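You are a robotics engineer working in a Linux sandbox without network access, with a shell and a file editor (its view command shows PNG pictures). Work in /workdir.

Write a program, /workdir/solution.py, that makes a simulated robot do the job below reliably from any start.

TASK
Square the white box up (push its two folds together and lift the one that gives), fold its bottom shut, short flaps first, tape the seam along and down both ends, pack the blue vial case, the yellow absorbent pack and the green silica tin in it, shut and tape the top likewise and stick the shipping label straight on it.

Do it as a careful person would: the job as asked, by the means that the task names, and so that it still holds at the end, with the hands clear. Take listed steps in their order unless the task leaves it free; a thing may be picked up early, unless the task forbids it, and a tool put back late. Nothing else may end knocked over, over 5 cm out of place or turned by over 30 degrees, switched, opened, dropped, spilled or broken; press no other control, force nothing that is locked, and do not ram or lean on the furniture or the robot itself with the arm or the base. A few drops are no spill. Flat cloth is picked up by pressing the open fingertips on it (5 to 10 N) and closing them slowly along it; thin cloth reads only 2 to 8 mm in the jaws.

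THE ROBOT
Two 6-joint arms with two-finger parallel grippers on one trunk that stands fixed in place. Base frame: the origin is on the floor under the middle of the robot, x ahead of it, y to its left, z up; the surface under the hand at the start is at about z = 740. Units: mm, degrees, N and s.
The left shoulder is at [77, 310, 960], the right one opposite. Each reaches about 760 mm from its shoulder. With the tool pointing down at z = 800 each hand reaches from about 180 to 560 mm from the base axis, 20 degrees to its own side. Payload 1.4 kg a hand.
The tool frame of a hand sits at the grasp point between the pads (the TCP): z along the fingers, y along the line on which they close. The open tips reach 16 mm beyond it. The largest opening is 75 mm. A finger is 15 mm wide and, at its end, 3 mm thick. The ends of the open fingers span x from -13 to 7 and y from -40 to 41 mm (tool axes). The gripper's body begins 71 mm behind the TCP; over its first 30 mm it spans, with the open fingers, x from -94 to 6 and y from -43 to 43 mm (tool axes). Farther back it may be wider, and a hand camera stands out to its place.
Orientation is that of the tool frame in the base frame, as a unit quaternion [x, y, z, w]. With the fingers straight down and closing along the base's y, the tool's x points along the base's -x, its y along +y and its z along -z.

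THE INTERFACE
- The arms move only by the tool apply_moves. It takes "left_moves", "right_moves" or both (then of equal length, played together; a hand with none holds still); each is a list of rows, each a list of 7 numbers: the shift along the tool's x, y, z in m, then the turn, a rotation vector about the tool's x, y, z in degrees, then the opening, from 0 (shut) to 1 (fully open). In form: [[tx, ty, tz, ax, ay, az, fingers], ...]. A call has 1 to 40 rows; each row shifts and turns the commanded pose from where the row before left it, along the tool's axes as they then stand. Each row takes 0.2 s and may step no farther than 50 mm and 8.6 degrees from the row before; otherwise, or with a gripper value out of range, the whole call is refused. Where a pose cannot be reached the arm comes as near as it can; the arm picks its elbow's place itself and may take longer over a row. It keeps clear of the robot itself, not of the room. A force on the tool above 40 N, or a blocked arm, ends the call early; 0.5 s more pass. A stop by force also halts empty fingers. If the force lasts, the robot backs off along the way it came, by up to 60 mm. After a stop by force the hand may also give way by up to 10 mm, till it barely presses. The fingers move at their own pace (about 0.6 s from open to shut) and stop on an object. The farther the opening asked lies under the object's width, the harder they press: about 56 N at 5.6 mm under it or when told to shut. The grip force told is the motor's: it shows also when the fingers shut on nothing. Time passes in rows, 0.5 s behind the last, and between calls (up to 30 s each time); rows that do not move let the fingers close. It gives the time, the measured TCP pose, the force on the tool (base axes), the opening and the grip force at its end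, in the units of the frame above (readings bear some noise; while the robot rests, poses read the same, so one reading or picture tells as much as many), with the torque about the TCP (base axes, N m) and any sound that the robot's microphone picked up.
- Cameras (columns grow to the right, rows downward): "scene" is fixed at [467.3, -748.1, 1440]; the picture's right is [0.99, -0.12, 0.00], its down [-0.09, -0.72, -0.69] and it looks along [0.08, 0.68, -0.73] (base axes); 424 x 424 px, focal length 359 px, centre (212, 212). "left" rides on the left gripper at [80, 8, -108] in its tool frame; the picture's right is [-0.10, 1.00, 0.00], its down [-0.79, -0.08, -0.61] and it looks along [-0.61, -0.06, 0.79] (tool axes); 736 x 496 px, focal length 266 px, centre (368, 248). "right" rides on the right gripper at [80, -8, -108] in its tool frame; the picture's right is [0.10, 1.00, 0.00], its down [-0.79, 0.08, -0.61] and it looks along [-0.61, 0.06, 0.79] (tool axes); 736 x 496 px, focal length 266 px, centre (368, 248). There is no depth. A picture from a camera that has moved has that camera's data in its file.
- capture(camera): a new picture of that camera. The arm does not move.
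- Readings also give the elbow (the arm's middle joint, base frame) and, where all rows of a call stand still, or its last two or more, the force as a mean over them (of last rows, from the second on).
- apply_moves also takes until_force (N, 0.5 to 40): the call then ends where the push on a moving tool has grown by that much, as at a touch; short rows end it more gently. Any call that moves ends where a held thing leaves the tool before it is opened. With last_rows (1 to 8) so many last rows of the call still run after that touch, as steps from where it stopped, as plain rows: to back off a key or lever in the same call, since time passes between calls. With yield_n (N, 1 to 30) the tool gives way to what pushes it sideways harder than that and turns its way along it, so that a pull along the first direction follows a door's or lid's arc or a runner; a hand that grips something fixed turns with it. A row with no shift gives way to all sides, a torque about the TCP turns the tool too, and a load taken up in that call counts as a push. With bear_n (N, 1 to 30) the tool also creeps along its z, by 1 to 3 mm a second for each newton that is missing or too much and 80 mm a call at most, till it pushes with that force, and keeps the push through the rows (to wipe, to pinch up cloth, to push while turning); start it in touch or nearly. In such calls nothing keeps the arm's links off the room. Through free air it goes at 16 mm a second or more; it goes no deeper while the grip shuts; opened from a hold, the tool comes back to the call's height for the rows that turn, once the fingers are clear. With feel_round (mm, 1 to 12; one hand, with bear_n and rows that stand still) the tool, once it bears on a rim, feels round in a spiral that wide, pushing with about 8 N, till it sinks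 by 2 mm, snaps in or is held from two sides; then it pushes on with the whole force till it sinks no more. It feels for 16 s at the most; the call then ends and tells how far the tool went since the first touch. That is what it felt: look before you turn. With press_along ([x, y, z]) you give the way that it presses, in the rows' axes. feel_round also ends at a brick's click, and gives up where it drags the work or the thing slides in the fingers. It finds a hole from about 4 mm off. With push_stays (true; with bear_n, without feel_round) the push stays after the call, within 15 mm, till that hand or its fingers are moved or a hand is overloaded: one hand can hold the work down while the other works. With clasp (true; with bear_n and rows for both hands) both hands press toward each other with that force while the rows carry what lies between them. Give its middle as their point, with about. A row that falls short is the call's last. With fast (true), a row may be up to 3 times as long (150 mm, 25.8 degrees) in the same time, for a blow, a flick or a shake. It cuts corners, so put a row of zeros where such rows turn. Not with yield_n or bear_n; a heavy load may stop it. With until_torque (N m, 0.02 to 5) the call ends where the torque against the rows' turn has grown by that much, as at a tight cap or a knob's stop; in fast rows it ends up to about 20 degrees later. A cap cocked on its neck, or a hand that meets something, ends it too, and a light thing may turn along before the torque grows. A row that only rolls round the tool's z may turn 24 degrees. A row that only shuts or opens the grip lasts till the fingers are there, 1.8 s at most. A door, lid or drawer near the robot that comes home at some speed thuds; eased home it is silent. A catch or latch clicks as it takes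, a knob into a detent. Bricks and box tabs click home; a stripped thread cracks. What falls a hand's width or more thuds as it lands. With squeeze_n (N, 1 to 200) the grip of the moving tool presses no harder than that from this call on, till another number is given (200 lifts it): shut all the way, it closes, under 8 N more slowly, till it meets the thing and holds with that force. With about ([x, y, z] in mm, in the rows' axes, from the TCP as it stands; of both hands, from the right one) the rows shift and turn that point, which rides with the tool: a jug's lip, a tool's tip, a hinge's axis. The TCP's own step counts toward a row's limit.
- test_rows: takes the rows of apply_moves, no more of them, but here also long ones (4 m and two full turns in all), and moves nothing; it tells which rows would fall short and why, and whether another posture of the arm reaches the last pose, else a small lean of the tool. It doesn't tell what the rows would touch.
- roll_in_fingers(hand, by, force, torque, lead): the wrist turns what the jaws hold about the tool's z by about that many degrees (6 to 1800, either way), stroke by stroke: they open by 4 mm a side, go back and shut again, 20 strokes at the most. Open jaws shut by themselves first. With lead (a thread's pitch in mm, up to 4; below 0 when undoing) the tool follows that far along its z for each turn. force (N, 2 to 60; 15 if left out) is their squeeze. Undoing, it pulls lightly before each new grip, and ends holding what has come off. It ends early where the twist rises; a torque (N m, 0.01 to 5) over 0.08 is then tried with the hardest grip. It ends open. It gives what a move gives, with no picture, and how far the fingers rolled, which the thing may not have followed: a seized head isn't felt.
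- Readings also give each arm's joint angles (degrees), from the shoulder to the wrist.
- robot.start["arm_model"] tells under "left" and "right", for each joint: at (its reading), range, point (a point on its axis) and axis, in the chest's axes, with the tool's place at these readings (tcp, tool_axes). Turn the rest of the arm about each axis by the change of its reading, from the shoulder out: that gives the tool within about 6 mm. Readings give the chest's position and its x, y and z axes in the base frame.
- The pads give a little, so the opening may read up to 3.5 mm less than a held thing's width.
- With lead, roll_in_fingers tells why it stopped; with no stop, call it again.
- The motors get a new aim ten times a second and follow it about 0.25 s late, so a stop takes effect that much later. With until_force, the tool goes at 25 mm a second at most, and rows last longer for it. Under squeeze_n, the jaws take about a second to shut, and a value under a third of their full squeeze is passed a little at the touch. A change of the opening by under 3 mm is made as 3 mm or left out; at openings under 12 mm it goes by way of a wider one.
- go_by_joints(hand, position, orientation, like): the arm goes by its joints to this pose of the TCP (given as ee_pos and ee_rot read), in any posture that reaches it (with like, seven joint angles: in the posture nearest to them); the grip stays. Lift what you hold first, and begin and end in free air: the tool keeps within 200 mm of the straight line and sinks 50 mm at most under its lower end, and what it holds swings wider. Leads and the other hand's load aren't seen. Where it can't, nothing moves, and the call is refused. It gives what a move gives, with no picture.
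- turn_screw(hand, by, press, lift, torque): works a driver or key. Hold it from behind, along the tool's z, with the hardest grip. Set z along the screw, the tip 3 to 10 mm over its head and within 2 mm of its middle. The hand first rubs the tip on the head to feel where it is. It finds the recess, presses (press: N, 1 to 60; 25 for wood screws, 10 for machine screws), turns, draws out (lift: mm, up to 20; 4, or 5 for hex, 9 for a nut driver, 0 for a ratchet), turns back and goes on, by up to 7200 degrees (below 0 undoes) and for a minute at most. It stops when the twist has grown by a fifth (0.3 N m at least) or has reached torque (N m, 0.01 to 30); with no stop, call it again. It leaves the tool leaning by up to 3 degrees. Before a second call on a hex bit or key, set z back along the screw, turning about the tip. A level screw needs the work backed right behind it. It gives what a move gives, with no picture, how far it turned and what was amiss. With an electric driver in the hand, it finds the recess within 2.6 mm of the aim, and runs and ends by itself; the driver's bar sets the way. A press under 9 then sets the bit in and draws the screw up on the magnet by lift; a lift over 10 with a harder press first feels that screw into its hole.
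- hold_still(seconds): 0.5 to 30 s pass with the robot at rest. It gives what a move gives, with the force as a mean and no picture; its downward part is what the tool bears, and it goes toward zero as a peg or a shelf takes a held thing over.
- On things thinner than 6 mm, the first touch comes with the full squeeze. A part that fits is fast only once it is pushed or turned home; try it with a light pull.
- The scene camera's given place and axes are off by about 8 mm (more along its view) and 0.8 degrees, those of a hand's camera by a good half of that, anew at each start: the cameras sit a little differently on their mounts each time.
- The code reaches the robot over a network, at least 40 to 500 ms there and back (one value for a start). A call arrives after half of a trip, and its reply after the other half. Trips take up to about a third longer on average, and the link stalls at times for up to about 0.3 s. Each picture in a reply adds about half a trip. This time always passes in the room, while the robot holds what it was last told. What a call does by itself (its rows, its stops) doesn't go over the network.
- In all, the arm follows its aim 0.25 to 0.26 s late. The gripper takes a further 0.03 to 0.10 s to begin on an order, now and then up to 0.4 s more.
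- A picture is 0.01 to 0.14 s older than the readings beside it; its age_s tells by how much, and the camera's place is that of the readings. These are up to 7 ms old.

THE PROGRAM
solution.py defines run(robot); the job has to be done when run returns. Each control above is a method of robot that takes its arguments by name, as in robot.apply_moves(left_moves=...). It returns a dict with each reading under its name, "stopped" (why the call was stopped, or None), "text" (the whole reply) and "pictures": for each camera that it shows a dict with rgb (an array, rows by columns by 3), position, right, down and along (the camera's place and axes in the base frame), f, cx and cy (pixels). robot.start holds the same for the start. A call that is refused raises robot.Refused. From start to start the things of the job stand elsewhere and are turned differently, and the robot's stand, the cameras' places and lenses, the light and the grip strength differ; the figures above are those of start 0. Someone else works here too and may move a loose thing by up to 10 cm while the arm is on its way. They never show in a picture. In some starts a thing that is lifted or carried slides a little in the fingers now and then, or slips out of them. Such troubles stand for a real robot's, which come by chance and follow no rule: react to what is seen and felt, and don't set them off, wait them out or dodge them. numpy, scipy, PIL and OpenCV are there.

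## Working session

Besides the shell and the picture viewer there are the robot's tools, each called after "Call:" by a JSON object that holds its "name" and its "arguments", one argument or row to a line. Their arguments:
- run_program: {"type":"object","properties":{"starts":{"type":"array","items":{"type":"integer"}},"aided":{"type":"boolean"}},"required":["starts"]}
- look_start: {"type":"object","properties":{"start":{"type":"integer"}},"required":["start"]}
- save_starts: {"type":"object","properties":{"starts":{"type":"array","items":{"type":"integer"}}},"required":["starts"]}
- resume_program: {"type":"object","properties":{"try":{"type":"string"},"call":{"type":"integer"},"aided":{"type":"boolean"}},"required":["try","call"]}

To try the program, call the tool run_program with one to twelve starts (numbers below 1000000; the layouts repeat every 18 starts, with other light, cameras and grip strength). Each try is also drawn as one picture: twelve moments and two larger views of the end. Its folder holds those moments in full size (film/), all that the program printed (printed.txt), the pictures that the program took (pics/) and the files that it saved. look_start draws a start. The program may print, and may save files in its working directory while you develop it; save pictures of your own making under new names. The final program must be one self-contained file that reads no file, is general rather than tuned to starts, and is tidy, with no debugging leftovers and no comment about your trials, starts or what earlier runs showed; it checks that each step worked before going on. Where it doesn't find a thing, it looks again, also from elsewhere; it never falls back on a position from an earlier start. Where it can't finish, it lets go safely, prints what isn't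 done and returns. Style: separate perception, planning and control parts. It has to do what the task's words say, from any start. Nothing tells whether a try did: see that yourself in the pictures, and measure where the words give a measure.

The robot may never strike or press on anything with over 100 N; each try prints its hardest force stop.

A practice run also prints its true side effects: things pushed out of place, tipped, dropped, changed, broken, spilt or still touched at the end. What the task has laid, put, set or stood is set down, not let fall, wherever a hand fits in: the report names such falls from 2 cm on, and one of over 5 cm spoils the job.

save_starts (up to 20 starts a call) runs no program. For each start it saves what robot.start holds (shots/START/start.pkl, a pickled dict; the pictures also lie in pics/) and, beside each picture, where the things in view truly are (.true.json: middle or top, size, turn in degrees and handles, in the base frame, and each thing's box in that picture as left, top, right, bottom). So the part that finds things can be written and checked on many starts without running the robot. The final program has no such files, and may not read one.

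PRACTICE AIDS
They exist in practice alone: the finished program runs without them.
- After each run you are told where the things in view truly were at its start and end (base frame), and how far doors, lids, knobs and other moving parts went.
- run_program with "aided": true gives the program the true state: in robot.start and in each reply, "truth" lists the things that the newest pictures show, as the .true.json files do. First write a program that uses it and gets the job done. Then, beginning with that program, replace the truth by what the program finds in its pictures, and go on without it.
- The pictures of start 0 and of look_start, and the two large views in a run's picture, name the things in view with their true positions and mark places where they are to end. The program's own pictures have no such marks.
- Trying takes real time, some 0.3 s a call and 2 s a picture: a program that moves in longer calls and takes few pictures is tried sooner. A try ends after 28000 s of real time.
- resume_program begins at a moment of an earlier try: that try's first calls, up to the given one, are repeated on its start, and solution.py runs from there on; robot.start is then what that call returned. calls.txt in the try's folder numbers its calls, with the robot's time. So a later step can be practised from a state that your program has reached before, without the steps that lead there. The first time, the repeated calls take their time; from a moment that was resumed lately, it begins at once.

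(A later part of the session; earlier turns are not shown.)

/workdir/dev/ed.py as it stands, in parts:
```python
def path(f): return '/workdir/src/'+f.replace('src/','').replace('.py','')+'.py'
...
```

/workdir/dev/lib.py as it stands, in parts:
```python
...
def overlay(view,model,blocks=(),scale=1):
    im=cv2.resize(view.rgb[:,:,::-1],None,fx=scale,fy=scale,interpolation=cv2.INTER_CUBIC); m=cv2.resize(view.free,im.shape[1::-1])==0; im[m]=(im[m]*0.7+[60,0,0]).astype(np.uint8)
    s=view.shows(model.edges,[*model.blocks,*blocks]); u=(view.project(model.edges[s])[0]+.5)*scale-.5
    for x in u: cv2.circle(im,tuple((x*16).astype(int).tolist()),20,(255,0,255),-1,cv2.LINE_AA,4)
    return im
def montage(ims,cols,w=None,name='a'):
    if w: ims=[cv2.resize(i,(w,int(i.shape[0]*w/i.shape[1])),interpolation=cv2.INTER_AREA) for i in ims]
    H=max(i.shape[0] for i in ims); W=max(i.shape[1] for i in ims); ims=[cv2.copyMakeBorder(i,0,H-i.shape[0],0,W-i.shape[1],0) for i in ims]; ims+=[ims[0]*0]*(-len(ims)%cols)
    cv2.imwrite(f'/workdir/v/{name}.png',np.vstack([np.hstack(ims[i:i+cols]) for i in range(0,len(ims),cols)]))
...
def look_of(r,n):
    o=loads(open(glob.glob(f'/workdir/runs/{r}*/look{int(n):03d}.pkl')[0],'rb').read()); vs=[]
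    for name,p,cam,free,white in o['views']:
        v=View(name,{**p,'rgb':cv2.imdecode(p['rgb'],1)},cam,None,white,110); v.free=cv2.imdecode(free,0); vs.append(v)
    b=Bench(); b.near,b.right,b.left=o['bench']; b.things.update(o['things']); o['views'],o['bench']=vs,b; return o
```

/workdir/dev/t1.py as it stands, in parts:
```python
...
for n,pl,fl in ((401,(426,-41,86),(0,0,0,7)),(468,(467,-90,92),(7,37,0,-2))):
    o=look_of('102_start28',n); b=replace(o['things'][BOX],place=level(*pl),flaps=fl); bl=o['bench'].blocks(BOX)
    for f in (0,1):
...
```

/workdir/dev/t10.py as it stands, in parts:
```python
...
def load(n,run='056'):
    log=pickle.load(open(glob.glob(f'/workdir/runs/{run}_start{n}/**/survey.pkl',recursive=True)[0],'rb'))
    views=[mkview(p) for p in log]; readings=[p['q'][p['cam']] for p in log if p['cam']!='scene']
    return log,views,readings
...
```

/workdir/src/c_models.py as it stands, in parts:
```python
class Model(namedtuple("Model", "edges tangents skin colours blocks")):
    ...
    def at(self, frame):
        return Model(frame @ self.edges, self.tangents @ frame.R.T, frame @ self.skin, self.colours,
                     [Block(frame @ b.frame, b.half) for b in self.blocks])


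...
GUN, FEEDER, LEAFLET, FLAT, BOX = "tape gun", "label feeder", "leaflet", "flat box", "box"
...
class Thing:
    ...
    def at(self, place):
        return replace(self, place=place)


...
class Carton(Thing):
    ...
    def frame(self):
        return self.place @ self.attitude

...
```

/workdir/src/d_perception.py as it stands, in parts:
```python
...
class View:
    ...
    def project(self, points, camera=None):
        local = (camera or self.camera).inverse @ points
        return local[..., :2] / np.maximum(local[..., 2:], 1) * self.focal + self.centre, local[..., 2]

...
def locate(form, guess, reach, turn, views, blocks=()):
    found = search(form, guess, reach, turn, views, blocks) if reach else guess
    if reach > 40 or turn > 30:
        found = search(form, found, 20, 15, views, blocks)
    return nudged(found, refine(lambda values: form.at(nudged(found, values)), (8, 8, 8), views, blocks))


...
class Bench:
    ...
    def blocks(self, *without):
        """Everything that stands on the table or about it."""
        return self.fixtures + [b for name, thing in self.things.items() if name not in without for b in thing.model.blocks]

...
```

```bash
cd /workdir && sed -n 1,330p src/d_perception.py
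```

```text
# ======================================================================================
# Perception
# ======================================================================================

CAMERAS = (*HANDS, "scene")

# Hue, its half range, and the least and greatest saturation, after white balance.
TINTS = {"table": (31, 13, 0.17, 0.44), "orange": (27, 9, 0.48, 1), "yellow": (46, 9, 0.42, 1),
         "red": (2, 14, 0.36, 1), "green": (138, 25, 0.25, 1), "blue": (225, 20, 0.36, 1)}


def smeared(image, blur):
    """A blurred copy, no finer than it need be."""
    step = 1 + blur // 2
    return cv2.GaussianBlur(image, (0, 0), blur)[::step, ::step].astype(np.float16)


class View:
    """A picture, with the frame of its camera (right, down, along) and the robot's place in it."""

    def __init__(self, name, picture, camera, robot, white, nearest=110):
        self.name, self.picture, self.rgb = name, picture, picture["rgb"]
        self.camera, self.white, self.nearest = camera, white, nearest
        self.focal, self.centre = picture["f"], vec(picture["cx"], picture["cy"]) - 0.5
        self.free = np.ones(self.rgb.shape[:2], np.uint8)
        for contour in self._contours(robot.centres, robot.radii + 6) if robot else ():
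            cv2.fillConvexPoly(self.free, contour.astype(np.int32), 0)
        self.free = cv2.erode(self.free, np.ones((5, 5), np.uint8), borderValue=0)
        self._maps = {}

    def _contours(self, centres, radii):
        """The outlines in the picture of those balls that lie wholly before the camera."""
        ahead = self.project(centres)[1] > radii + 6
        sight, radii = centres[ahead] - self.camera.p, radii[ahead, None]
        across = unit(np.cross(sight, self.camera.R[:, 0]))
        spread = radii / np.sqrt(1 - (radii / np.linalg.norm(sight, axis=1, keepdims=True)) ** 2)
        rims = [centres[ahead] + spread * (across * cos(angle) + np.cross(unit(sight), across) * sin(angle))
                for angle in range(0, 360, 15)]
        return self.project(np.stack(rims, axis=1))[0]

    def project(self, points, camera=None):
        local = (camera or self.camera).inverse @ points
        return local[..., :2] / np.maximum(local[..., 2:], 1) * self.focal + self.centre, local[..., 2]

    def rays(self, pixels):
        """Directions in the camera's own axes."""
        pixels = np.atleast_2d(pixels)
        return unit(np.column_stack([(pixels - self.centre) / self.focal, np.ones(len(pixels))]))

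    def read(self, image, pixels):
        """The values at some pixels of a map of the picture, which may be a whole number of times smaller."""
        limit, step = vec(image.shape[1] - 1, image.shape[0] - 1), round(len(self.rgb) / len(image))
        index = np.clip(pixels / step + 0.5, 0, limit).astype(int)
        return image[index[..., 1], index[..., 0]]

    def unhidden(self, points, blocks):
        """Which points no block hides."""
        shown = np.ones(len(points), bool)
        reach = 1 - 3.0 / np.linalg.norm(points - self.camera.p, axis=1)
        for frame, half in blocks:
            start = frame.inverse @ self.camera.p
            step = frame.inverse @ points - start + 1e-9
            half = np.maximum(half - 1.0, 0.01)
            a, b = (-half - start) / step, (half - start) / step
            enter, leave = np.minimum(a, b).max(1), np.maximum(a, b).min(1)
            shown &= ~((enter < leave) & (enter < reach) & (leave > 0))
        return shown

    def shows(self, points, blocks=()):
        pixels, depth = self.project(points)
        return (depth > self.nearest) & (self.read(self.free, pixels) > 0) & self.unhidden(points, blocks)

    @cached_property
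    def coloured(self):
        """For each colour, where the picture has it."""
        smooth = cv2.GaussianBlur((self.rgb / self.white).astype(np.float32), (0, 0), 0.8)
        hue, saturation, value = cv2.split(cv2.cvtColor(smooth, cv2.COLOR_RGB2HSV))
        value /= np.percentile(value, 97)
        masks = {"white": (saturation < 0.15) & (value > 0.68), "dark": value < 0.38, "pale": value > 0.58,
                 "grey": (saturation < 0.17) & (value > 0.2)}
        for colour, (middle, span, low, high) in TINTS.items():
            apart = np.abs(hue - middle)
            masks[colour] = ((np.minimum(apart, 360 - apart) < span) & (value > 0.1)
                             & (saturation > low) & (saturation <= high))
        return {colour: mask & (self.free > 0) for colour, mask in masks.items()}

    @cached_property
    def tones(self):
        """The picture on a scale on which steps in the shade count nearly as much as lit ones."""
        return cv2.GaussianBlur(np.log(self.rgb.astype(np.float32) + 40), (0, 0), 0.7)

    def likeness(self, colour, blur):
        """1 on this colour, -1 on bare table, 0 where the picture tells nothing."""
        if (colour, blur) not in self._maps:
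            self._maps[colour, blur] = smeared(self.coloured[colour].astype(np.float32) - self.coloured["table"], blur)
        return self._maps[colour, blur]

    def edge_field(self, blur):
        """The edges of the picture, smeared out, as vectors at twice their direction."""
        if blur not in self._maps:
            dx, dy = (cv2.Sobel(self.tones, -1, *order) / 8 for order in ((1, 0), (0, 1)))
            field = np.dstack([(dy * dy - dx * dx).mean(2), -2 * (dx * dy).mean(2)])
            power = np.linalg.norm(field, axis=2)
            strongest = cv2.dilate(power, np.ones((5, 5), np.uint8))
            field *= (self.free / (strongest + 0.02 ** 2))[..., None] * np.hypot(1, 1.1 * blur)
            self._maps[blur] = smeared(field, blur)
        return self._maps[blur]

    def crossings(self, points, tangents, reach):
        """Looks across each edge of a model for the edge in the picture.

        Gives where it is, the direction across it, and whether one was found.
        """
        pixels = self.project(points)[0]
        along = unit(self.project(points + tangents)[0] - pixels + 1e-9)
        across = along[:, ::-1] * (1, -1)
        steps = np.arange(-reach - 1, reach + 1.01, 0.5)
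        profile = 0
        for beside in (-1.5, 0, 1.5):
            where = (pixels + along * beside)[:, None] + across[:, None] * steps[:, None]
            profile += cv2.remap(self.tones, where.astype(np.float32), None, cv2.INTER_LINEAR,
                                 borderMode=cv2.BORDER_REPLICATE) / 3
        slope = np.sqrt(((profile[:, 2:] - profile[:, :-2]) ** 2).mean(2))
        before, here, after = slope[:, :-2], slope[:, 1:-1], slope[:, 2:]
        worth = np.where((here >= before) & (here > after) & (here > 0.014),
                         np.sqrt(here) * np.exp(-(steps[2:-2] / reach) ** 2), 0)
        best = np.arange(len(points)), worth.argmax(1)
        fraction = (after - before)[best] / (2 * (2 * here - before - after)[best] + 1e-9)
        offset = steps[2:-2][best[1]] + 0.5 * np.clip(fraction, -1, 1)
        return pixels + across * offset[:, None], across, worth[best] > 0

    @cached_property
    def features(self):
        sift = cv2.SIFT_create(1200, contrastThreshold=0.02)
        points, words = sift.detectAndCompute(cv2.cvtColor(self.rgb, cv2.COLOR_RGB2GRAY), self.free)
        if words is None:
            return np.zeros((0, 3)), np.zeros((0, 128))
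        return self.rays(np.array([p.pt for p in points]) - 0.25), np.sqrt(words / words.sum(1, keepdims=True))


# --- fitting models to views ----------------------------------------------------------

def edge_match(view, points, tangents, blur):
    """How well the picture has an edge, running the same way, at each point."""
    pixels = view.project(points)[0]
    x, y = np.moveaxis(unit(view.project(points + tangents)[0] - pixels + 1e-9), -1, 0)
    field = view.read(view.edge_field(blur), pixels)
    return np.minimum(field[..., 0] * (x * x - y * y) + field[..., 1] * 2 * x * y, 1)


def skin_match(view, points, colours, blur):
    """How well the picture has the right colour at each point."""
    pixels, match = view.project(points)[0], np.zeros(points.shape[:-1])
    for colour in set(colours):
        match[..., colours == colour] = view.read(view.likeness(colour, blur), pixels[..., colours == colour, :])
    return match


def agreement(model, views, blocks=(), blur=1):
    """A score by which to choose among models of the same thing."""
    blocks, total = [*model.blocks, *blocks], 0.0
    for view in views:
        edges, skin = view.shows(model.edges, blocks), view.shows(model.skin, blocks)
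        total += (edge_match(view, model.edges[edges], model.tangents[edges], blur) - 0.2).sum()
        total += np.minimum(skin_match(view, model.skin[skin], model.colours[skin], blur), 0.2).sum()
    return total


def nudged(frame, values):
    return frame @ Frame((values[0], values[1], 0), rot_z(values[2]))


def search(form, guess, reach, turn, views, blocks=()):
    """The frame, shifted and turned in its own plane from a guess, in which a form suits the views best."""
    random, placed = np.random.default_rng(0), form.at(guess)
    blocks = [*placed.blocks, *blocks]
    seen = [(view, *(random.permutation(np.flatnonzero(view.unhidden(points, blocks)))[:most]
                     for points, most in ((placed.edges, 120), (placed.skin, 60)))) for view in views]

    def score(trials, blur):
        turns, total = np.array([rot_z(-angle) for angle in trials[:, 2]]) @ guess.R.T, np.zeros(len(trials))
        places = (guess @ (trials * vec(1, 1, 0)))[:, None]
        for view, edges, skin in seen:
            total += edge_match(view, places + form.edges[edges] @ turns, form.tangents[edges] @ turns, blur).sum(1)
            total += skin_match(view, places + form.skin[skin] @ turns, form.colours[skin], blur).sum(1)
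        return total

    limits = vec(reach, reach, turn)
    width = limits / 4
    trials = np.vstack([ZERO, random.uniform(-1, 1, (200 + 8 * int(reach + turn), 3)) * limits])
    for blur in (7, 4, 4, 2, 1):
        best = trials[np.argsort(-score(trials, blur))[:10]]
        trials = np.vstack([best, np.repeat(best, 16, 0) + random.normal(0, 1, (160, 3)) * width])
        width = width / 2
    return nudged(guess, best[0])


def edge_pairs(model, view, blocks, reach):
    """The edge points that the view shows and has an edge for, with that edge, and how many it shows."""
    shown = np.flatnonzero(view.shows(model.edges, [*model.blocks, *blocks]))
    if not len(shown):
        return shown, np.zeros((0, 2)), np.zeros((0, 2)), 0
    pixels, across, found = view.crossings(model.edges[shown], model.tangents[shown], reach)
    return shown[found], pixels[found], across[found], len(shown)


def refine(build, spreads, views, blocks=()):
    """Fits the numbers that build a model, all nought at first, to the edges in the views."""
    values = np.zeros(len(spreads))
    for reach in (6, 4, 3):
        model = build(values)
        pairs = [(view, *edge_pairs(model, view, blocks, reach)[:3]) for view in views]
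        slopes = np.dstack([build(values + step * 0.1).edges - model.edges for step in np.eye(len(values))]) * 10

        def misfit(change):
            edges = model.edges + slopes @ change
            return np.concatenate([((view.project(edges[index])[0] - pixels) * across).sum(1)
                                   for view, index, pixels, across in pairs])

        values = values + robust_step(misfit, values, spreads, reach / 2.5)
    return values


def robust_step(misfit, values, spreads, scale):
    """The change of the values that makes the misfits small, giving large ones little weight."""
    count, base = len(values), misfit(0 * values)
    slopes = np.column_stack([misfit(step * 0.01) - base for step in np.eye(count)]) * 100
    prior, change = 1 / np.asarray(spreads, float) ** 2, np.zeros(count)
    for _ in range(6):
        weights = 0.15 / (1 + ((base + slopes @ change) / scale) ** 2) ** 2
        change = -np.linalg.solve(slopes.T * weights @ slopes + np.diag(prior),
                                  slopes.T @ (weights * base) + prior * values)
    return change


# The shares of a model's edges that must be found in the views to accept it, and to look no further.
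LIKELY, SURE = 0.56, 0.78


def support(model, views, blocks=()):
    """The share of a model's edges that the views bear out, and how many they show.

    The share is none if its colours are amiss. Grey does not count, as it takes on the table's tint in the shade,
    and white counts little against a colour, as it may be glare.
    """
    blocks, misses, shown, likeness, wanted = [*model.blocks, *blocks], [], 0, 0.0, 0.0
    for view in views:
        index, pixels, across, count = edge_pairs(model, view, blocks, 4)
        misses += list(np.abs(((view.project(model.edges[index])[0] - pixels) * across).sum(1)))
        shown += count
        skin = view.shows(model.skin, blocks) & (model.colours != "grey")
        likeness += skin_match(view, model.skin[skin], model.colours[skin], 1).sum()
        wanted += np.where(view.read(view.coloured["white"], view.project(model.skin[skin])[0]), 0.08, 0.3).sum()
    found = np.clip((4.0 - np.array(misses)) / 2.8, 0, 1).sum()
    return found / max(shown, 25) * (likeness >= wanted), shown


def share_coloured(points, colour, views, blocks):
    """The share of the points, as often as they are seen, that have a colour; None if hardly any is seen."""
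    seen = np.concatenate([view.read(view.coloured[colour], view.project(points[view.shows(points, blocks)])[0])
                           for view in views])
    return seen.mean() if len(seen) > len(points) / 3 else None


def locate(form, guess, reach, turn, views, blocks=()):
    found = search(form, guess, reach, turn, views, blocks) if reach else guess
    if reach > 40 or turn > 30:
        found = search(form, found, 20, 15, views, blocks)
    return nudged(found, refine(lambda values: form.at(nudged(found, values)), (8, 8, 8), views, blocks))


def fit_thing(guess, reach, turn, views, blocks):
    if guess.name == BOX:
        return fit_carton(guess, reach, turn, views, blocks)
    return guess.at(locate(guess.form, guess.place, reach, 1 if guess.is_round else turn, views, blocks))


def fit_carton(guess, reach, turn, views, blocks):
    """The box near a guess, with the lean of its walls and the angles of the flaps that are in doubt."""
    def best(cartons):
        return max(cartons, key=lambda carton: agreement(carton.model, views, blocks)
                   - 0.15 * np.abs(np.subtract(carton.flaps, guess.flaps)).sum())

    loose = not guess.bottom_shut and guess.flaps != SHUT
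    leans = guess.lean + (vec(-24, -12, 0, 12, 24) if loose and guess.tip == 90 else vec(0))
    cartons = [replace(guess, lean=lean) for lean in leans]
    found = best(c.at(locate(c.form, c.place, reach, turn, views, blocks)) for c in cartons)
    for flap in guess.in_doubt:
        found = best(found.folded(angle, flap) for angle in range(-11, 96, 4))

    def build(values):
        return replace(found, place=nudged(found.place, values), lean=found.lean + values[3] * loose,
                       flaps=tuple(found.flaps + values[4:] * np.isin(range(4), guess.in_doubt)), in_doubt=())

    return build(refine(lambda values: build(values).model, (6, 6, 4, 4, 4, 4, 4, 4), views, blocks))


def fit_across(model, direction, views, blocks):
    """How far in a direction a model has to be shifted to suit the views, if it does so anywhere near."""
    shifted = {shift: model.at(Frame(direction * shift)) for shift in range(-22, 23)}
    best = max(shifted, key=lambda shift: agreement(shifted[shift], views, blocks, 2))
    return best if support(shifted[best], views, blocks)[0] > LIKELY else None


def slide_in_jaws(hub, view):
    """How far the red hub of the tape gun is seen to lie from the frame in which it is expected."""
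    patches = cv2.findContours(view.coloured["red"].astype(np.uint8), cv2.RETR_EXTERNAL, cv2.CHAIN_APPROX_NONE)[0]
    if not patches:
        return np.inf
    rim, eye = cv2.convexHull(max(patches, key=cv2.contourArea))[:, 0], hub.inverse @ view.camera
    rays = view.rays(rim[rim[:, 1] > 6]) @ eye.R.T
    if len(rays) < 8:
        return np.inf
    x, y, _ = (eye.p - rays * eye.p[2] / rays[:, 2:]).T
    a, b, c = np.linalg.lstsq(np.column_stack([2 * x, 2 * y, 1 + 0 * x]), x * x + y * y, rcond=None)[0]
    return np.linalg.norm(eye.p + (vec(a, b, 0) - eye.p) * HUB_RADIUS / np.sqrt(a * a + b * b + c))


# --- calibration ----------------------------------------------------------------------

# How far an arm's joint readings and its camera's place and turn may be off, and how much
# further the camera may stray in any one posture.
ARM_SPREADS = vec(0.7, 0.6, 0.6, 1.5, 2, 2.5, 0.8, 0.8, 1.5, 0.3, 0.3, 0.3)
STRAY_SPREADS = vec(1.2, 1.2, 1.2, 0.18, 0.18, 0.18)


def adjusted(frame, values):
    return frame @ Frame(values[:3], rot(values[3:]))
```

```bash
cd /workdir && sed -n '/^class Carton/,$p' src/c_models.py; sed -n 476,613p src/d_perception.py; cat dev/flapdata.py
```

```text
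class Carton(Thing):
    """The box. Its x runs along its length to the left and its z to the end that is worked on.

    place: the frame on the table under its middle, with x along the box
    tip: 0 with that end up, 90 with it toward the robot, 180 with it down
    lean: how far the walls are out of square
    flaps: how far that end's left, right, near and far flaps are folded in
    in_doubt: the flaps that have been worked on since they were last seen
    """
    tip: float = 0.0
    lean: float = 0.0
    flaps: tuple = UPRIGHT
    bottom_shut: bool = False
    in_doubt: tuple = ()

    @property
    def depth(self):
        """How far the end that points down lies from the middle."""
        return LID if self.bottom_shut and self.tip < 90 else LONG_HINGE + FLAP

    @cached_property
    def attitude(self):
        half_width = HALF_CARD + HALF_WIDTH * cos(self.lean)
        return Frame(UP * (half_width * abs(sin(self.tip)) + self.depth * abs(cos(self.tip))), rot_x(-self.tip))

    @property
    def frame(self):
        return self.place @ self.attitude

    @property
    def top(self):
        """The frame in the middle of the shut flaps of a standing box."""
        return self.frame @ Frame(UP * LID)

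    def hinge(self, flap, angle):
        """The frame on the hinge of a flap that is folded in by an angle, with z along the flap and y outward."""
        return self.frame @ walls(self.lean)[flap] @ Frame(UP * HINGE_HEIGHT[flap], rot_x(angle))

    def folded(self, angle, *flaps):
        return replace(self, flaps=tuple(float(angle) if k in flaps else old for k, old in enumerate(self.flaps)))

    def expected(self, angle, *flaps):
        return replace(self.folded(angle, *flaps), in_doubt=flaps)

    def surrounds(self, thing):
        return bool(np.all(np.abs(self.place.inverse @ thing.place.p)[:2] < (HALF_LENGTH, HALF_WIDTH)))

    @property
    def upsets(self):
        """The states in which a mishap may leave the box."""
        states = ((0, 0), (90, 0), *(((180, 0),) if self.bottom_shut else ((90, 40), (90, 75))))
        return [replace(self, tip=tip, lean=lean) for tip, lean in states if self.flaps == UPRIGHT]

    def without(self, *flaps):
        """The model with no bulk where these flaps are."""
        return self.model._replace(blocks=[b for k, b in enumerate(self.model.blocks) if k % 3 != 1 or k // 3 not in flaps])

    @property
    def form(self):
        return carton_form(self.lean, self.flaps, self.bottom_shut).at(self.attitude)

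    @property
    def solid(self):
        """The model with the room between the walls filled."""
        inside = 2 * vec(HALF_LENGTH - HALF_WIDTH * abs(sin(self.lean)), HALF_WIDTH * cos(self.lean), SHORT_HINGE)
        return self.model._replace(blocks=[*self.model.blocks, Block(self.frame, inside / 2)])
def telling(views, thing):
    """The views that fix a thing's place. For a low thing, one along the table does not."""
    return [view for view in views if thing.name not in LOOSE or unit(view.camera.p - thing.place.p)[2] > sin(24)]


class Bench:
    """What is known of the table and of the things on it."""

    def __init__(self):
        self.things = {}
        self.near, self.right, self.left = GRID_X[0], GRID_Y[0], GRID_Y[-1]

    @property
    def table(self):
        return block((self.near + 400, (self.left + self.right) / 2, TABLE - 50), (800, self.left - self.right, 100))

    @property
    def fixtures(self):
        """The trunk, and the wall that may stand at the table's left edge."""
        return [*TRUNK, block((self.near + 200, self.left + 90, TABLE + 400), (1400, 200, 1000))]

    def blocks(self, *without):
        """Everything that stands on the table or about it."""
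        return self.fixtures + [b for name, thing in self.things.items() if name not in without for b in thing.model.blocks]

    def put(self, thing):
        self.things[thing.name] = thing

    def inset(self, points):
        """How far points lie inside the table's edges."""
        x, y = points[..., 0], points[..., 1]
        return np.minimum(x - self.near, np.minimum(y - self.right, self.left - y))

    def measure_table(self, views):
        bare = colour_map(views, ["table"], 0) > 0.45
        rows, columns = np.flatnonzero(bare.sum(1) > 30), np.flatnonzero(bare.sum(0) > 12)
        if not len(rows) or not len(columns):
            raise Trouble("the table is not to be seen")
        self.near, self.right, self.left = GRID_X[rows[0]], GRID_Y[columns[0]], GRID_Y[columns[-1]]

    def spot(self, name, views):
        """Where on the table the thing's colours show best, if anywhere."""
        colours, height, width = CLUES[name][:3]
        within = self.inset(GRID) > 25 * (name in (FEEDER, LEAFLET, BOX))
        if name in (FLAT, BOX, LEAFLET):
            within &= (GRID[..., 0] > 700) if name == LEAFLET else (GRID[..., 0] < 640)
        share = cv2.GaussianBlur(colour_map(views, colours, height) * within, (0, 0), width / 15)
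        return GRID.reshape(-1, 3)[share.argmax()] if share.max() > 0.2 else None

    def find(self, name, views, others=()):
        """Looks for a thing as it is expected, then anywhere, also in the other states given.

        Tells whether it was found.
        """
        blocks, known = self.blocks(name), self.things.get(name)

        def guesses():
            if known:
                yield [(known, 0, 0), *((thing, 20, 8) for thing in (known, *others))]
                yield [(thing, 105, 25) for thing in (known, *others)]
            spot = self.spot(name, views)
            if spot is not None:
                place = level(750 if name == LEAFLET else spot[0], spot[1], known.place.yaw if known else 0)
                states = (*(known or thing_at(name, place, lost=True)).ways_up, *others)
                yield [(thing.at(place), *CLUES[name][3:]) for thing in states]

        best, most = None, 0
        for group in guesses():
            for guess, reach, turn in group:
                if not telling(views, guess):
                    continue
                thing = fit_thing(guess, reach, turn, telling(views, guess), blocks)
                share, shown = support(thing.model, telling(views, thing), blocks)
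                evidence = (share - 0.45) * shown / len(thing.model.edges)
                if share > LIKELY and evidence > 1.1 * most:
                    best, most, sure = thing, evidence, share > SURE
            if best and sure:
                break
        if best:
            self.put(best)
        return bool(best)

    def review(self, views, *without):
        """Finds anew the things that the views show to have left their places."""
        for name, thing in list(self.things.items()):
            if name not in without and name in LOOSE:
                share, shown = support(thing.model, telling(views, thing), self.blocks(name))
                if shown > 25 and share < LIKELY:
                    self.find(name, views)


class Eyes:
    """Takes pictures and knows where the cameras truly are."""

    def __init__(self, robot, arms):
        self.robot, self.arms = robot, arms
        self.mounts = {hand: camera_mount(hand) for hand in HANDS}
        self.white = {name: np.ones(3) for name in CAMERAS}
        self.scene = None

    def look(self, *names, hiding=HANDS):
        """Views from the cameras named, or from all, without the parts in which the hiding arms show."""
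        robot = balls(*(arm_shape(hand, self.arms.joints(hand), self.arms.width(hand) / FULL_OPENING)
                        for hand in hiding))
        views = []
        for name in names or CAMERAS:
            picture = self.robot.capture(camera=name)["pictures"][name]
            if name in HANDS:
                camera = self.arms.tool(name) @ self.mounts[name]
            else:
                camera = self.scene or Frame(picture["position"], axes(picture["along"], picture["right"]))
            views.append(View(name, picture, camera, robot, self.white[name]))
        return views

    def calibrate(self, views, readings, bench):
        """From the survey's views and the joint readings that go with those of the hands."""
        of = {name: [view for view in views if view.name == name] for name in CAMERAS}
        self.white = {name: white_of(of[name]) for name in CAMERAS}
        for view in views:
            view.white = self.white[view.name]
        close = [view for view in views if view.name in HANDS]
        fit = Calibration(close, readings, {hand: mount_from_fingers(hand, of[hand]) for hand in HANDS})
        fit.fit_features()
        spots = {name: bench.spot(name, close) for name in (FLAT, *ITEM_SIZE)}
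        rough = [fit_thing(thing_at(name, level(*spot[:2], 0)), *CLUES[name][3:], close[::3], TRUNK)
                 for name, spot in spots.items() if spot is not None]
        if not rough:
            raise Trouble("neither the box nor what goes in it is to be seen")
        for thing in fit.fit_things(rough):
            bench.put(thing)
        self.mounts = {hand: fit.result(hand)[1] for hand in HANDS}
        self.arms.recalibrate({hand: fit.result(hand)[0] for hand in HANDS})
        bench.measure_table(close)
        for name in (*LOOSE, LEAFLET, FLAT):
            if not bench.find(name, close):
                bench.things.pop(name, None)
        known = joined(*(thing.model for thing in bench.things.values()))
        self.scene = align_camera(of["scene"], known, vec(6, 6, 10, 0.7, 0.7, 0.7), TRUNK)
import sys; sys.path.insert(0,'dev'); from lib import *
D=[]
for f in sorted(glob.glob('runs/10[0-2]_*/look*.pkl')):
    r,n=f.split('/')[1],f[-7:-4]; o=loads(open(f,'rb').read()); b=o['things'].get(BOX)
    if b is None or b.tip or len(o['views'])<3: continue
    rest=all(np.linalg.norm(o['tools'][h].p-REST[h].tool.p)<15 for h in HANDS)
    if not b.in_doubt and not (rest and b.flaps!=SHUT): continue
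    T=[v for k,v in o['truth'].items() if k.endswith('flap') and v['n']>o['n']-4 and v['centre'][2]>b.frame.p[2]+30]
    o=look_of(r,n); bl=o['bench'].blocks(BOX); b2=b.at(locate(b.form,b.place,40,8,o['views'],bl)); fl=[None]*4
    for v in T:
        c=b2.place.inverse@np.array(v['centre'],float); short=' left ' in v['name'] or ' right ' in v['name']
        fl[(0 if c[0]>0 else 1) if short else (2 if c[1]>0 else 3)]=v['now']
    if None in fl: continue
    D.append((r,n,rest,b.flaps,b.in_doubt,tuple(fl)))
pickle.dump(D,open('dev/flapdata.pkl','wb')); print(len(D),sum(d[2] for d in D))
from collections import Counter
print(Counter((d[2],d[4],tuple(int(round(x/15)*15) for x in d[5])) for d in D))
```

```bash
cd /workdir && sed -n '/^def walls/,/^def thing_at/p' src/c_models.py | head -120; grep -n "carton_form" src/*.py; cat dev/lib.py
```

```text
def walls(lean):
    """The frames in the middle of the walls, each with its y outward."""
    across = vec(sin(lean), cos(lean), 0) * HALF_WIDTH
    return (Frame((HALF_LENGTH, 0, 0), rot_z(-90 - lean)), Frame((-HALF_LENGTH, 0, 0), rot_z(90 - lean)),
            Frame(across), Frame(-across, rot_z(180)))


@lru_cache(maxsize=256)
def carton_form(lean, flaps, bottom_shut):
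    parts = []
    for k, wall in enumerate(walls(lean)):
        parts += [WALL_PLATES[k].at(wall), FLAP_PLATES[k].at(wall @ Frame(UP * HINGE_HEIGHT[k], rot_x(flaps[k]))),
                  FLAP_PLATES[k].at(wall @ Frame(-UP * HINGE_HEIGHT[k], rot_x(180 - 90 * bottom_shut)))]
    return joined(*parts)


@dataclass(frozen=True)
class Carton(Thing):
    """The box. Its x runs along its length to the left and its z to the end that is worked on.

    place: the frame on the table under its middle, with x along the box
    tip: 0 with that end up, 90 with it toward the robot, 180 with it down
    lean: how far the walls are out of square
    flaps: how far that end's left, right, near and far flaps are folded in
    in_doubt: the flaps that have been worked on since they were last seen
    """
    tip: float = 0.0
    lean: float = 0.0
    flaps: tuple = UPRIGHT
    bottom_shut: bool = False
    in_doubt: tuple = ()

    @property
    def depth(self):
        """How far the end that points down lies from the middle."""
        return LID if self.bottom_shut and self.tip < 90 else LONG_HINGE + FLAP

    @cached_property
    def attitude(self):
        half_width = HALF_CARD + HALF_WIDTH * cos(self.lean)
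        return Frame(UP * (half_width * abs(sin(self.tip)) + self.depth * abs(cos(self.tip))), rot_x(-self.tip))

    @property
    def frame(self):
        return self.place @ self.attitude

    @property
    def top(self):
        """The frame in the middle of the shut flaps of a standing box."""
        return self.frame @ Frame(UP * LID)

    def hinge(self, flap, angle):
        """The frame on the hinge of a flap that is folded in by an angle, with z along the flap and y outward."""
        return self.frame @ walls(self.lean)[flap] @ Frame(UP * HINGE_HEIGHT[flap], rot_x(angle))

    def folded(self, angle, *flaps):
        return replace(self, flaps=tuple(float(angle) if k in flaps else old for k, old in enumerate(self.flaps)))

    def expected(self, angle, *flaps):
        return replace(self.folded(angle, *flaps), in_doubt=flaps)

    def surrounds(self, thing):
        return bool(np.all(np.abs(self.place.inverse @ thing.place.p)[:2] < (HALF_LENGTH, HALF_WIDTH)))

    @property
    def upsets(self):
        """The states in which a mishap may leave the box."""
        states = ((0, 0), (90, 0), *(((180, 0),) if self.bottom_shut else ((90, 40), (90, 75))))
        return [replace(self, tip=tip, lean=lean) for tip, lean in states if self.flaps == UPRIGHT]

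    def without(self, *flaps):
        """The model with no bulk where these flaps are."""
        return self.model._replace(blocks=[b for k, b in enumerate(self.model.blocks) if k % 3 != 1 or k // 3 not in flaps])

    @property
    def form(self):
        return carton_form(self.lean, self.flaps, self.bottom_shut).at(self.attitude)

    @property
    def solid(self):
        """The model with the room between the walls filled."""
        inside = 2 * vec(HALF_LENGTH - HALF_WIDTH * abs(sin(self.lean)), HALF_WIDTH * cos(self.lean), SHORT_HINGE)
        return self.model._replace(blocks=[*self.model.blocks, Block(self.frame, inside / 2)])
src/c_models.py:220:def carton_form(lean, flaps, bottom_shut):
src/c_models.py:288:        return carton_form(self.lean, self.flaps, self.bottom_shut).at(self.attitude)
import pickle,glob,time,sys
for f in sorted(glob.glob('/workdir/src/[a-y]_*.py')): exec(compile(open(f).read(),f,'exec'))
exec(open('/workdir/dev/harness.py').read())
np.set_printoptions(precision=1,suppress=True,linewidth=200)
def given(p): return Frame(p['position'],np.column_stack([p['right'],p['down'],p['along']]))
def mkview(p,white=np.ones(3)):
    c=p['cam']; robot=balls(*(arm_shape(h,p['q'][h],p['w'][h]/75) for h in HANDS))
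    return View(c,p,given(p) if c=='scene' else tool_at(c,p['q'][c])@camera_mount(c),robot,white,110)
def truth_of(log):
    T={}
    for p in log:
        t=p['truth'] or []; t=t['things'] if isinstance(t,dict) else t
        for x in t: T[x['name']]=x
    return T
def true_frames(T):
    o={}
    for n,k,d in ((CASE,CASE,0),(PACK,PACK,0),(TIN,TIN,0),(GUN,'red tape gun',0),(FEEDER,'label feeder',90)):
        if k in T: o[n]=level(*T[k]['centre'][:2],T[k]['yaw']+d)
    if GUN in o: o[GUN]=o[GUN]@Frame((37.5,8.5,0))
    if 'white box' in T: o[FLAT]=level(*T['white box']['centre'][:2],T['white box']['yaw']+90)@Frame((0,-75,0))
    if 'box leaflet' in T: o[LEAFLET]=level(*T['box leaflet']['centre'][:2],T['box leaflet']['yaw']+90)@Frame((-96.5,0,0))
    return o
def overlay(view,model,blocks=(),scale=1):
    im=cv2.resize(view.rgb[:,:,::-1],None,fx=scale,fy=scale,interpolation=cv2.INTER_CUBIC); m=cv2.resize(view.free,im.shape[1::-1])==0; im[m]=(im[m]*0.7+[60,0,0]).astype(np.uint8)
    s=view.shows(model.edges,[*model.blocks,*blocks]); u=(view.project(model.edges[s])[0]+.5)*scale-.5
    for x in u: cv2.circle(im,tuple((x*16).astype(int).tolist()),20,(255,0,255),-1,cv2.LINE_AA,4)
    return im
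def montage(ims,cols,w=None,name='a'):
    if w: ims=[cv2.resize(i,(w,int(i.shape[0]*w/i.shape[1])),interpolation=cv2.INTER_AREA) for i in ims]
    H=max(i.shape[0] for i in ims); W=max(i.shape[1] for i in ims); ims=[cv2.copyMakeBorder(i,0,H-i.shape[0],0,W-i.shape[1],0) for i in ims]; ims+=[ims[0]*0]*(-len(ims)%cols)
    cv2.imwrite(f'/workdir/v/{name}.png',np.vstack([np.hstack(ims[i:i+cols]) for i in range(0,len(ims),cols)]))
def diff(a,b,period=360): return np.r_[(a.p-b.p)[:2],wrap(a.yaw-b.yaw,period)]

def look_of(r,n):
    o=loads(open(glob.glob(f'/workdir/runs/{r}*/look{int(n):03d}.pkl')[0],'rb').read()); vs=[]
    for name,p,cam,free,white in o['views']:
        v=View(name,{**p,'rgb':cv2.imdecode(p['rgb'],1)},cam,None,white,110); v.free=cv2.imdecode(free,0); vs.append(v)
    b=Bench(); b.near,b.right,b.left=o['bench']; b.things.update(o['things']); o['views'],o['bench']=vs,b; return o
```

```bash
cd /workdir && cat src/b_shapes.py; sed -n 1,75p src/c_models.py; python - <<'E'
import pickle
from collections import Counter
D=pickle.load(open('dev/flapdata.pkl','rb'))
print(Counter((d[2],d[4],tuple(int(round(x/15)*15) for x in d[5])) for d in D))
E
```

```text
# ======================================================================================
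# Models of the robot and the things
# ======================================================================================

Block = namedtuple("Block", "frame half")
Balls = namedtuple("Balls", "centres radii")


def block(centre, size, R=EYE):
    return Block(Frame(centre, R), np.asarray(size, float) / 2)


def balls(*groups):
    """Joins groups of centres, each with one radius or with its own radii."""
    groups = [(np.atleast_2d(centres), radius) for centres, radius in groups]
    return Balls(np.vstack([c for c, _ in groups]),
                 np.concatenate([np.zeros(len(c)) + radius for c, radius in groups]))


def carried(frame, shape):
    return Balls(frame @ shape.centres, shape.radii)


def gaps(shape, blocks):
    """The distance from the nearest ball of the shape to each block."""
    places, halves = np.array([(b.frame.p, b.half) for b in blocks]).transpose(1, 0, 2)[..., None]
    local = np.array([b.frame.R.T for b in blocks]) @ (shape.centres.T.copy() - places)
    beyond = np.abs(local) - halves
    distance = np.sqrt((np.maximum(beyond, 0) ** 2).sum(1)) + np.minimum(beyond.max(1), 0)
    return (distance - shape.radii).min(1)


def gap_between(a, b):
    """The room between two arms, with an allowance that grows with the thickness of their parts."""
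    def facing(shape, other):
        low, high = (other.centres.T - other.radii).min(1), (other.centres.T + other.radii).max(1)
        distance = np.linalg.norm(shape.centres - np.clip(shape.centres, low, high), axis=1) - shape.radii
        return distance < max(distance.min() + 1, 80)

    i, j = facing(a, b), facing(b, a)
    radii = a.radii[i, None] + b.radii[j]
    return (cdist(a.centres[i], b.centres[j]) - radii - np.minimum(0.3 * radii, 12)).min()


def finger_points():
    """Points on the skin of one finger of a shut gripper, in the tool's axes."""
    sections = ((16, -12, 3), (-19, -33, 10), (-45, -55, 19), (-68, -94, 27))
    points = []
    for lower, upper in zip(sections, sections[1:]):
        for z, fin, thickness in np.linspace(lower, upper, 3, endpoint=upper is sections[-1]):
            points += [line((fin, y, z), (6, y, z), 16) for y in (0, thickness)]
    return np.vstack(points)


FINGER = finger_points()
PALM = np.array(list(product(np.linspace(-88, 0, 7), np.linspace(-39, 39, 6), (-77, -95))))
ARM_LINKS = {1: balls((line((0, 0, 60), (0, 0, 264), 35), 48)),
             2: balls((line((-60, 0, 30), (-60, 0, 245), 25), 36)),
             3: balls((line((0, -20, 0), (0, 20, 0), 20), 38), (line(ZERO, (0, 0, 74), 25), 36)),
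             4: balls((line((-45, 0, 0), (20, 0, 0), 20), 36))}
TRUNK = [block((20, 0, 840), (300, 900, 110)), block((20, 0, 1100), (90, 90, 500))]
TABLE_TOP = block((900, 0, TABLE - 50), (1280, 2000, 100))


@lru_cache(maxsize=64)
def hand_shape(hand, grip):
    """Balls that fill the gripper and its camera, in the tool's axes."""
    finger = FINGER + vec(0, grip * FULL_OPENING / 2, 0)
    camera = camera_mount(hand).p
    return balls((finger, 0), (finger * vec(1, -1, 1), 0), (PALM, 7),
                 (line((-10, 0, -112), camera, 10), 6), (camera + vec(2, 0, -2), 17),
                 (line((-44, 0, -125), (-44, 0, -166), 14), 35))


def arm_shape(hand, q, grip):
    frames = chain(hand, q)
    links = [carried(frames[k], shape) for k, shape in ARM_LINKS.items()]
    return balls(carried(frames[-1], hand_shape(hand, grip)), *links)


def guarded(hand, q, shape):
    """An arm's shape with the room round its elbow and wrist that the robot keeps the other arm out of."""
    frames = chain(hand, q)
    return balls(shape, (frames[2] @ vec(-60, 0, 0), 110), (frames[4] @ vec(-72, 0, 0), 40))


class Model(namedtuple("Model", "edges tangents skin colours blocks")):
    """What a thing looks like: points on its edges and on its coloured skin, and its bulk."""

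    def at(self, frame):
        return Model(frame @ self.edges, self.tangents @ frame.R.T, frame @ self.skin, self.colours,
                     [Block(frame @ b.frame, b.half) for b in self.blocks])


def joined(*models):
    arrays = [np.concatenate(group) for group in list(zip(*models))[:4]]
    return Model(*arrays, [b for model in models for b in model.blocks])


def spread(half, spacing):
    count = max(1, round(2 * half / spacing))
    return ((np.arange(count) + 0.5) / count * 2 - 1) * half


def cuboid(size, colour, centre=ZERO, spacing=12.0):
    """A cuboid, or a plate if one side of it is nought."""
    half = np.asarray(size, float) / 2
    edges, tangents, skin = [], [], []
    for k in range(3):
        i, j = (k + 1) % 3, (k + 2) % 3
        if half[k]:
            for a, b in set(product((-half[i], half[i]), (-half[j], half[j]))):
                along = spread(half[k], spacing)[:, None] * EYE[k]
                edges += list(along + a * EYE[i] + b * EYE[j])
                tangents += [EYE[k]] * len(along)
        if half[i] and half[j]:
            grid = product({-half[k], half[k]}, spread(half[i], spacing * 1.5), spread(half[j], spacing * 1.5))
            skin += [c * EYE[k] + a * EYE[i] + b * EYE[j] for c, a, b in grid]
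    model = Model(np.array(edges), np.array(tangents), np.array(skin), np.full(len(skin), colour),
                  [block(ZERO, size)])
    return model.at(Frame(centre))


def drum(radius, height, colour, centre=ZERO, hollow=0.0):
    """An upright cylinder, or a disc if it has no height."""
    angles = np.linspace(0, 360, int(radius * 0.8), endpoint=False)
    ring = np.column_stack([cos(angles), sin(angles), 0 * angles])
    top, rims = UP * height / 2, {-height / 2, height / 2}
    skin = np.vstack([ring * (radius - 5) + top, ring * (hollow + 5) + top, ring * radius])
    side = radius * 2 * cos(45)
    model = Model(np.vstack([ring * radius + UP * z for z in rims]), np.vstack([np.cross(UP, ring)] * len(rims)),
                  skin, np.full(len(skin), colour),
                  [block(ZERO, (side, side, height), rot_z(a)) for a in (0, 30, 60)])
    return model.at(Frame(centre))


def outline(corners, spacing=10.0):
    """Edges alone, from pairs of corners."""
    runs = [line(a, b, spacing) for a, b in corners]
    tangents = [np.tile(unit(run[-1] - run[0]), (len(run), 1)) for run in runs]
    return Model(np.vstack(runs), np.vstack(tangents), np.zeros((0, 3)), np.array([], str), [])


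def skin_of(model):
    return model._replace(edges=model.edges[:0], tangents=model.tangents[:0])


def fingers_model():
    """The outline of the open fingers as their own camera sees it, in the tool's axes."""
    edges = vec(((3.3, 3.6, 16), (7.7, 6.2, -16)), ((7.7, 6.7, -18), (7.7, 17.6, -43)),
                ((-11.3, 1.2, 16), (-31.3, 0.5, -17)), ((3.7, 1.4, 18), (-8.3, 1.2, 18)))
    edges = edges + vec(0, FULL_OPENING / 2, 0)
    return outline([*edges, *(edges * vec(1, -1, 1))], 3)


# --- things that lie on the table; their frames are on it -----------------------------

CASE, PACK, TIN = "blue vial case", "yellow absorbent pack", "green silica tin"
GUN, FEEDER, LEAFLET, FLAT, BOX = "tape gun", "label feeder", "leaflet", "flat box", "box"
Counter({(False, (0,), (15, 0, 0, 0)): 27, (False, (1,), (15, 15, 0, 0)): 27, (False, (3,), (90, 90, 30, 30)): 27, (True, (2, 3), (90, 90, 45, 45)): 27, (False, (2,), (90, 90, 30, 0)): 25, (True, (0, 1), (90, 90, 0, 0)): 23, (True, (), (0, 0, 0, 0)): 8, (False, (2,), (0, 30, 0, 0)): 5, (True, (0, 1), (75, 90, 0, 0)): 4, (False, (1,), (0, 0, 0, 0)): 4, (True, (0, 1), (0, 0, 0, 0)): 4, (True, (2, 3), (0, 30, 0, 0)): 4, (True, (), (0, 30, 0, 0)): 4, (False, (0,), (0, 0, 0, 0)): 3, (True, (), (90, 90, 45, 45)): 2, (False, (2,), (75, 90, 30, 0)): 2, (True, (1,), (0, 0, 0, 0)): 1, (False, (2,), (0, 0, 0, 0)): 1, (False, (3,), (0, 0, 0, 0)): 1, (True, (1,), (0, 15, 0, 0)): 1, (True, (0, 1), (0, 30, 0, 0)): 1, (False, (3,), (0, 30, 0, 0)): 1})
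```

```bash
cd /workdir && export OMP_NUM_THREADS=1 && cat > dev/t.py <<'E'
import sys; sys.path.insert(0,'dev'); from lib import *
D=pickle.load(open('dev/flapdata.pkl','rb'))
for d in D:
    if d[0].endswith('start28') and d[2]: print(d[0],d[1],np.round(d[3]),d[4],np.round(d[5]))
ims=[]
for r,n in (('102_start28','401'),('102_start28','468')):
    o=look_of(r,n); b=o['things'][BOX]; t=[d for d in D if d[0]==r and d[1]==n][0][5]
    b=replace(b,flaps=t); b=b.at(locate(b.form,b.place,40,8,o['views'],o['bench'].blocks(BOX)))
    for v in o['views']:
        c=v.project(b.frame.p[None]+[0,0,60])[0][0]; s=4 if v.name=='scene' else 2; h=60 if v.name=='scene' else 120
        im=overlay(v,b.model,scale=s); im=cv2.getRectSubPix(im,(2*h*s,2*h*s),tuple(c*s)); ims.append(im)
montage(ims,3)
E
python dev/t.py
```

```text
101_start28 112 [85. 85.  0.  0.] (0, 1) [85. 88. -2. -1.]
101_start28 168 [90. 90. 46. 46.] (2, 3) [87. 87. 48. 47.]
101_start28 431 [85. 85.  0.  0.] (0, 1) [2. 2. 1. 7.]
101_start28 461 [85. 85.  0.  0.] (0, 1) [2. 1. 1. 7.]
101_start28 514 [85. 85.  0.  0.] (0, 1) [1. 1. 1. 7.]
101_start28 532 [85. 85.  0.  0.] (0, 1) [2. 1. 1. 7.]
102_start28 413 [56. 18.  0.  0.] (1,) [-0.  1.  1.  7.]
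102_start28 456 [56. 18.  0. -8.] (1,) [-2. 17. -1.  2.]
102_start28 468 [85. 85.  0. -8.] (0, 1) [ 7. 37. -1.  2.]
102_start28 521 [90. 90. -1. 87.] (2, 3) [ 7. 37.  1.  2.]
102_start28 529 [90. 90.  0. 91.] () [ 7. 37.  1.  2.]
102_start28 540 [90. 90.  0. 91.] () [ 7. 37.  1.  2.]
102_start28 581 [90. 90.  3. 91.] (2, 3) [ 7. 37.  1.  2.]
102_start28 611 [90. 90.  2. 94.] (2, 3) [ 7. 37.  1.  2.]
102_start28 619 [90. 90. -0. 94.] () [ 7. 37. -1.  2.]
102_start28 660 [90. 90.  1. 94.] (2, 3) [ 7. 37.  1.  2.]
102_start28 668 [90. 90.  0. 94.] () [ 7. 37.  1.  2.]
```

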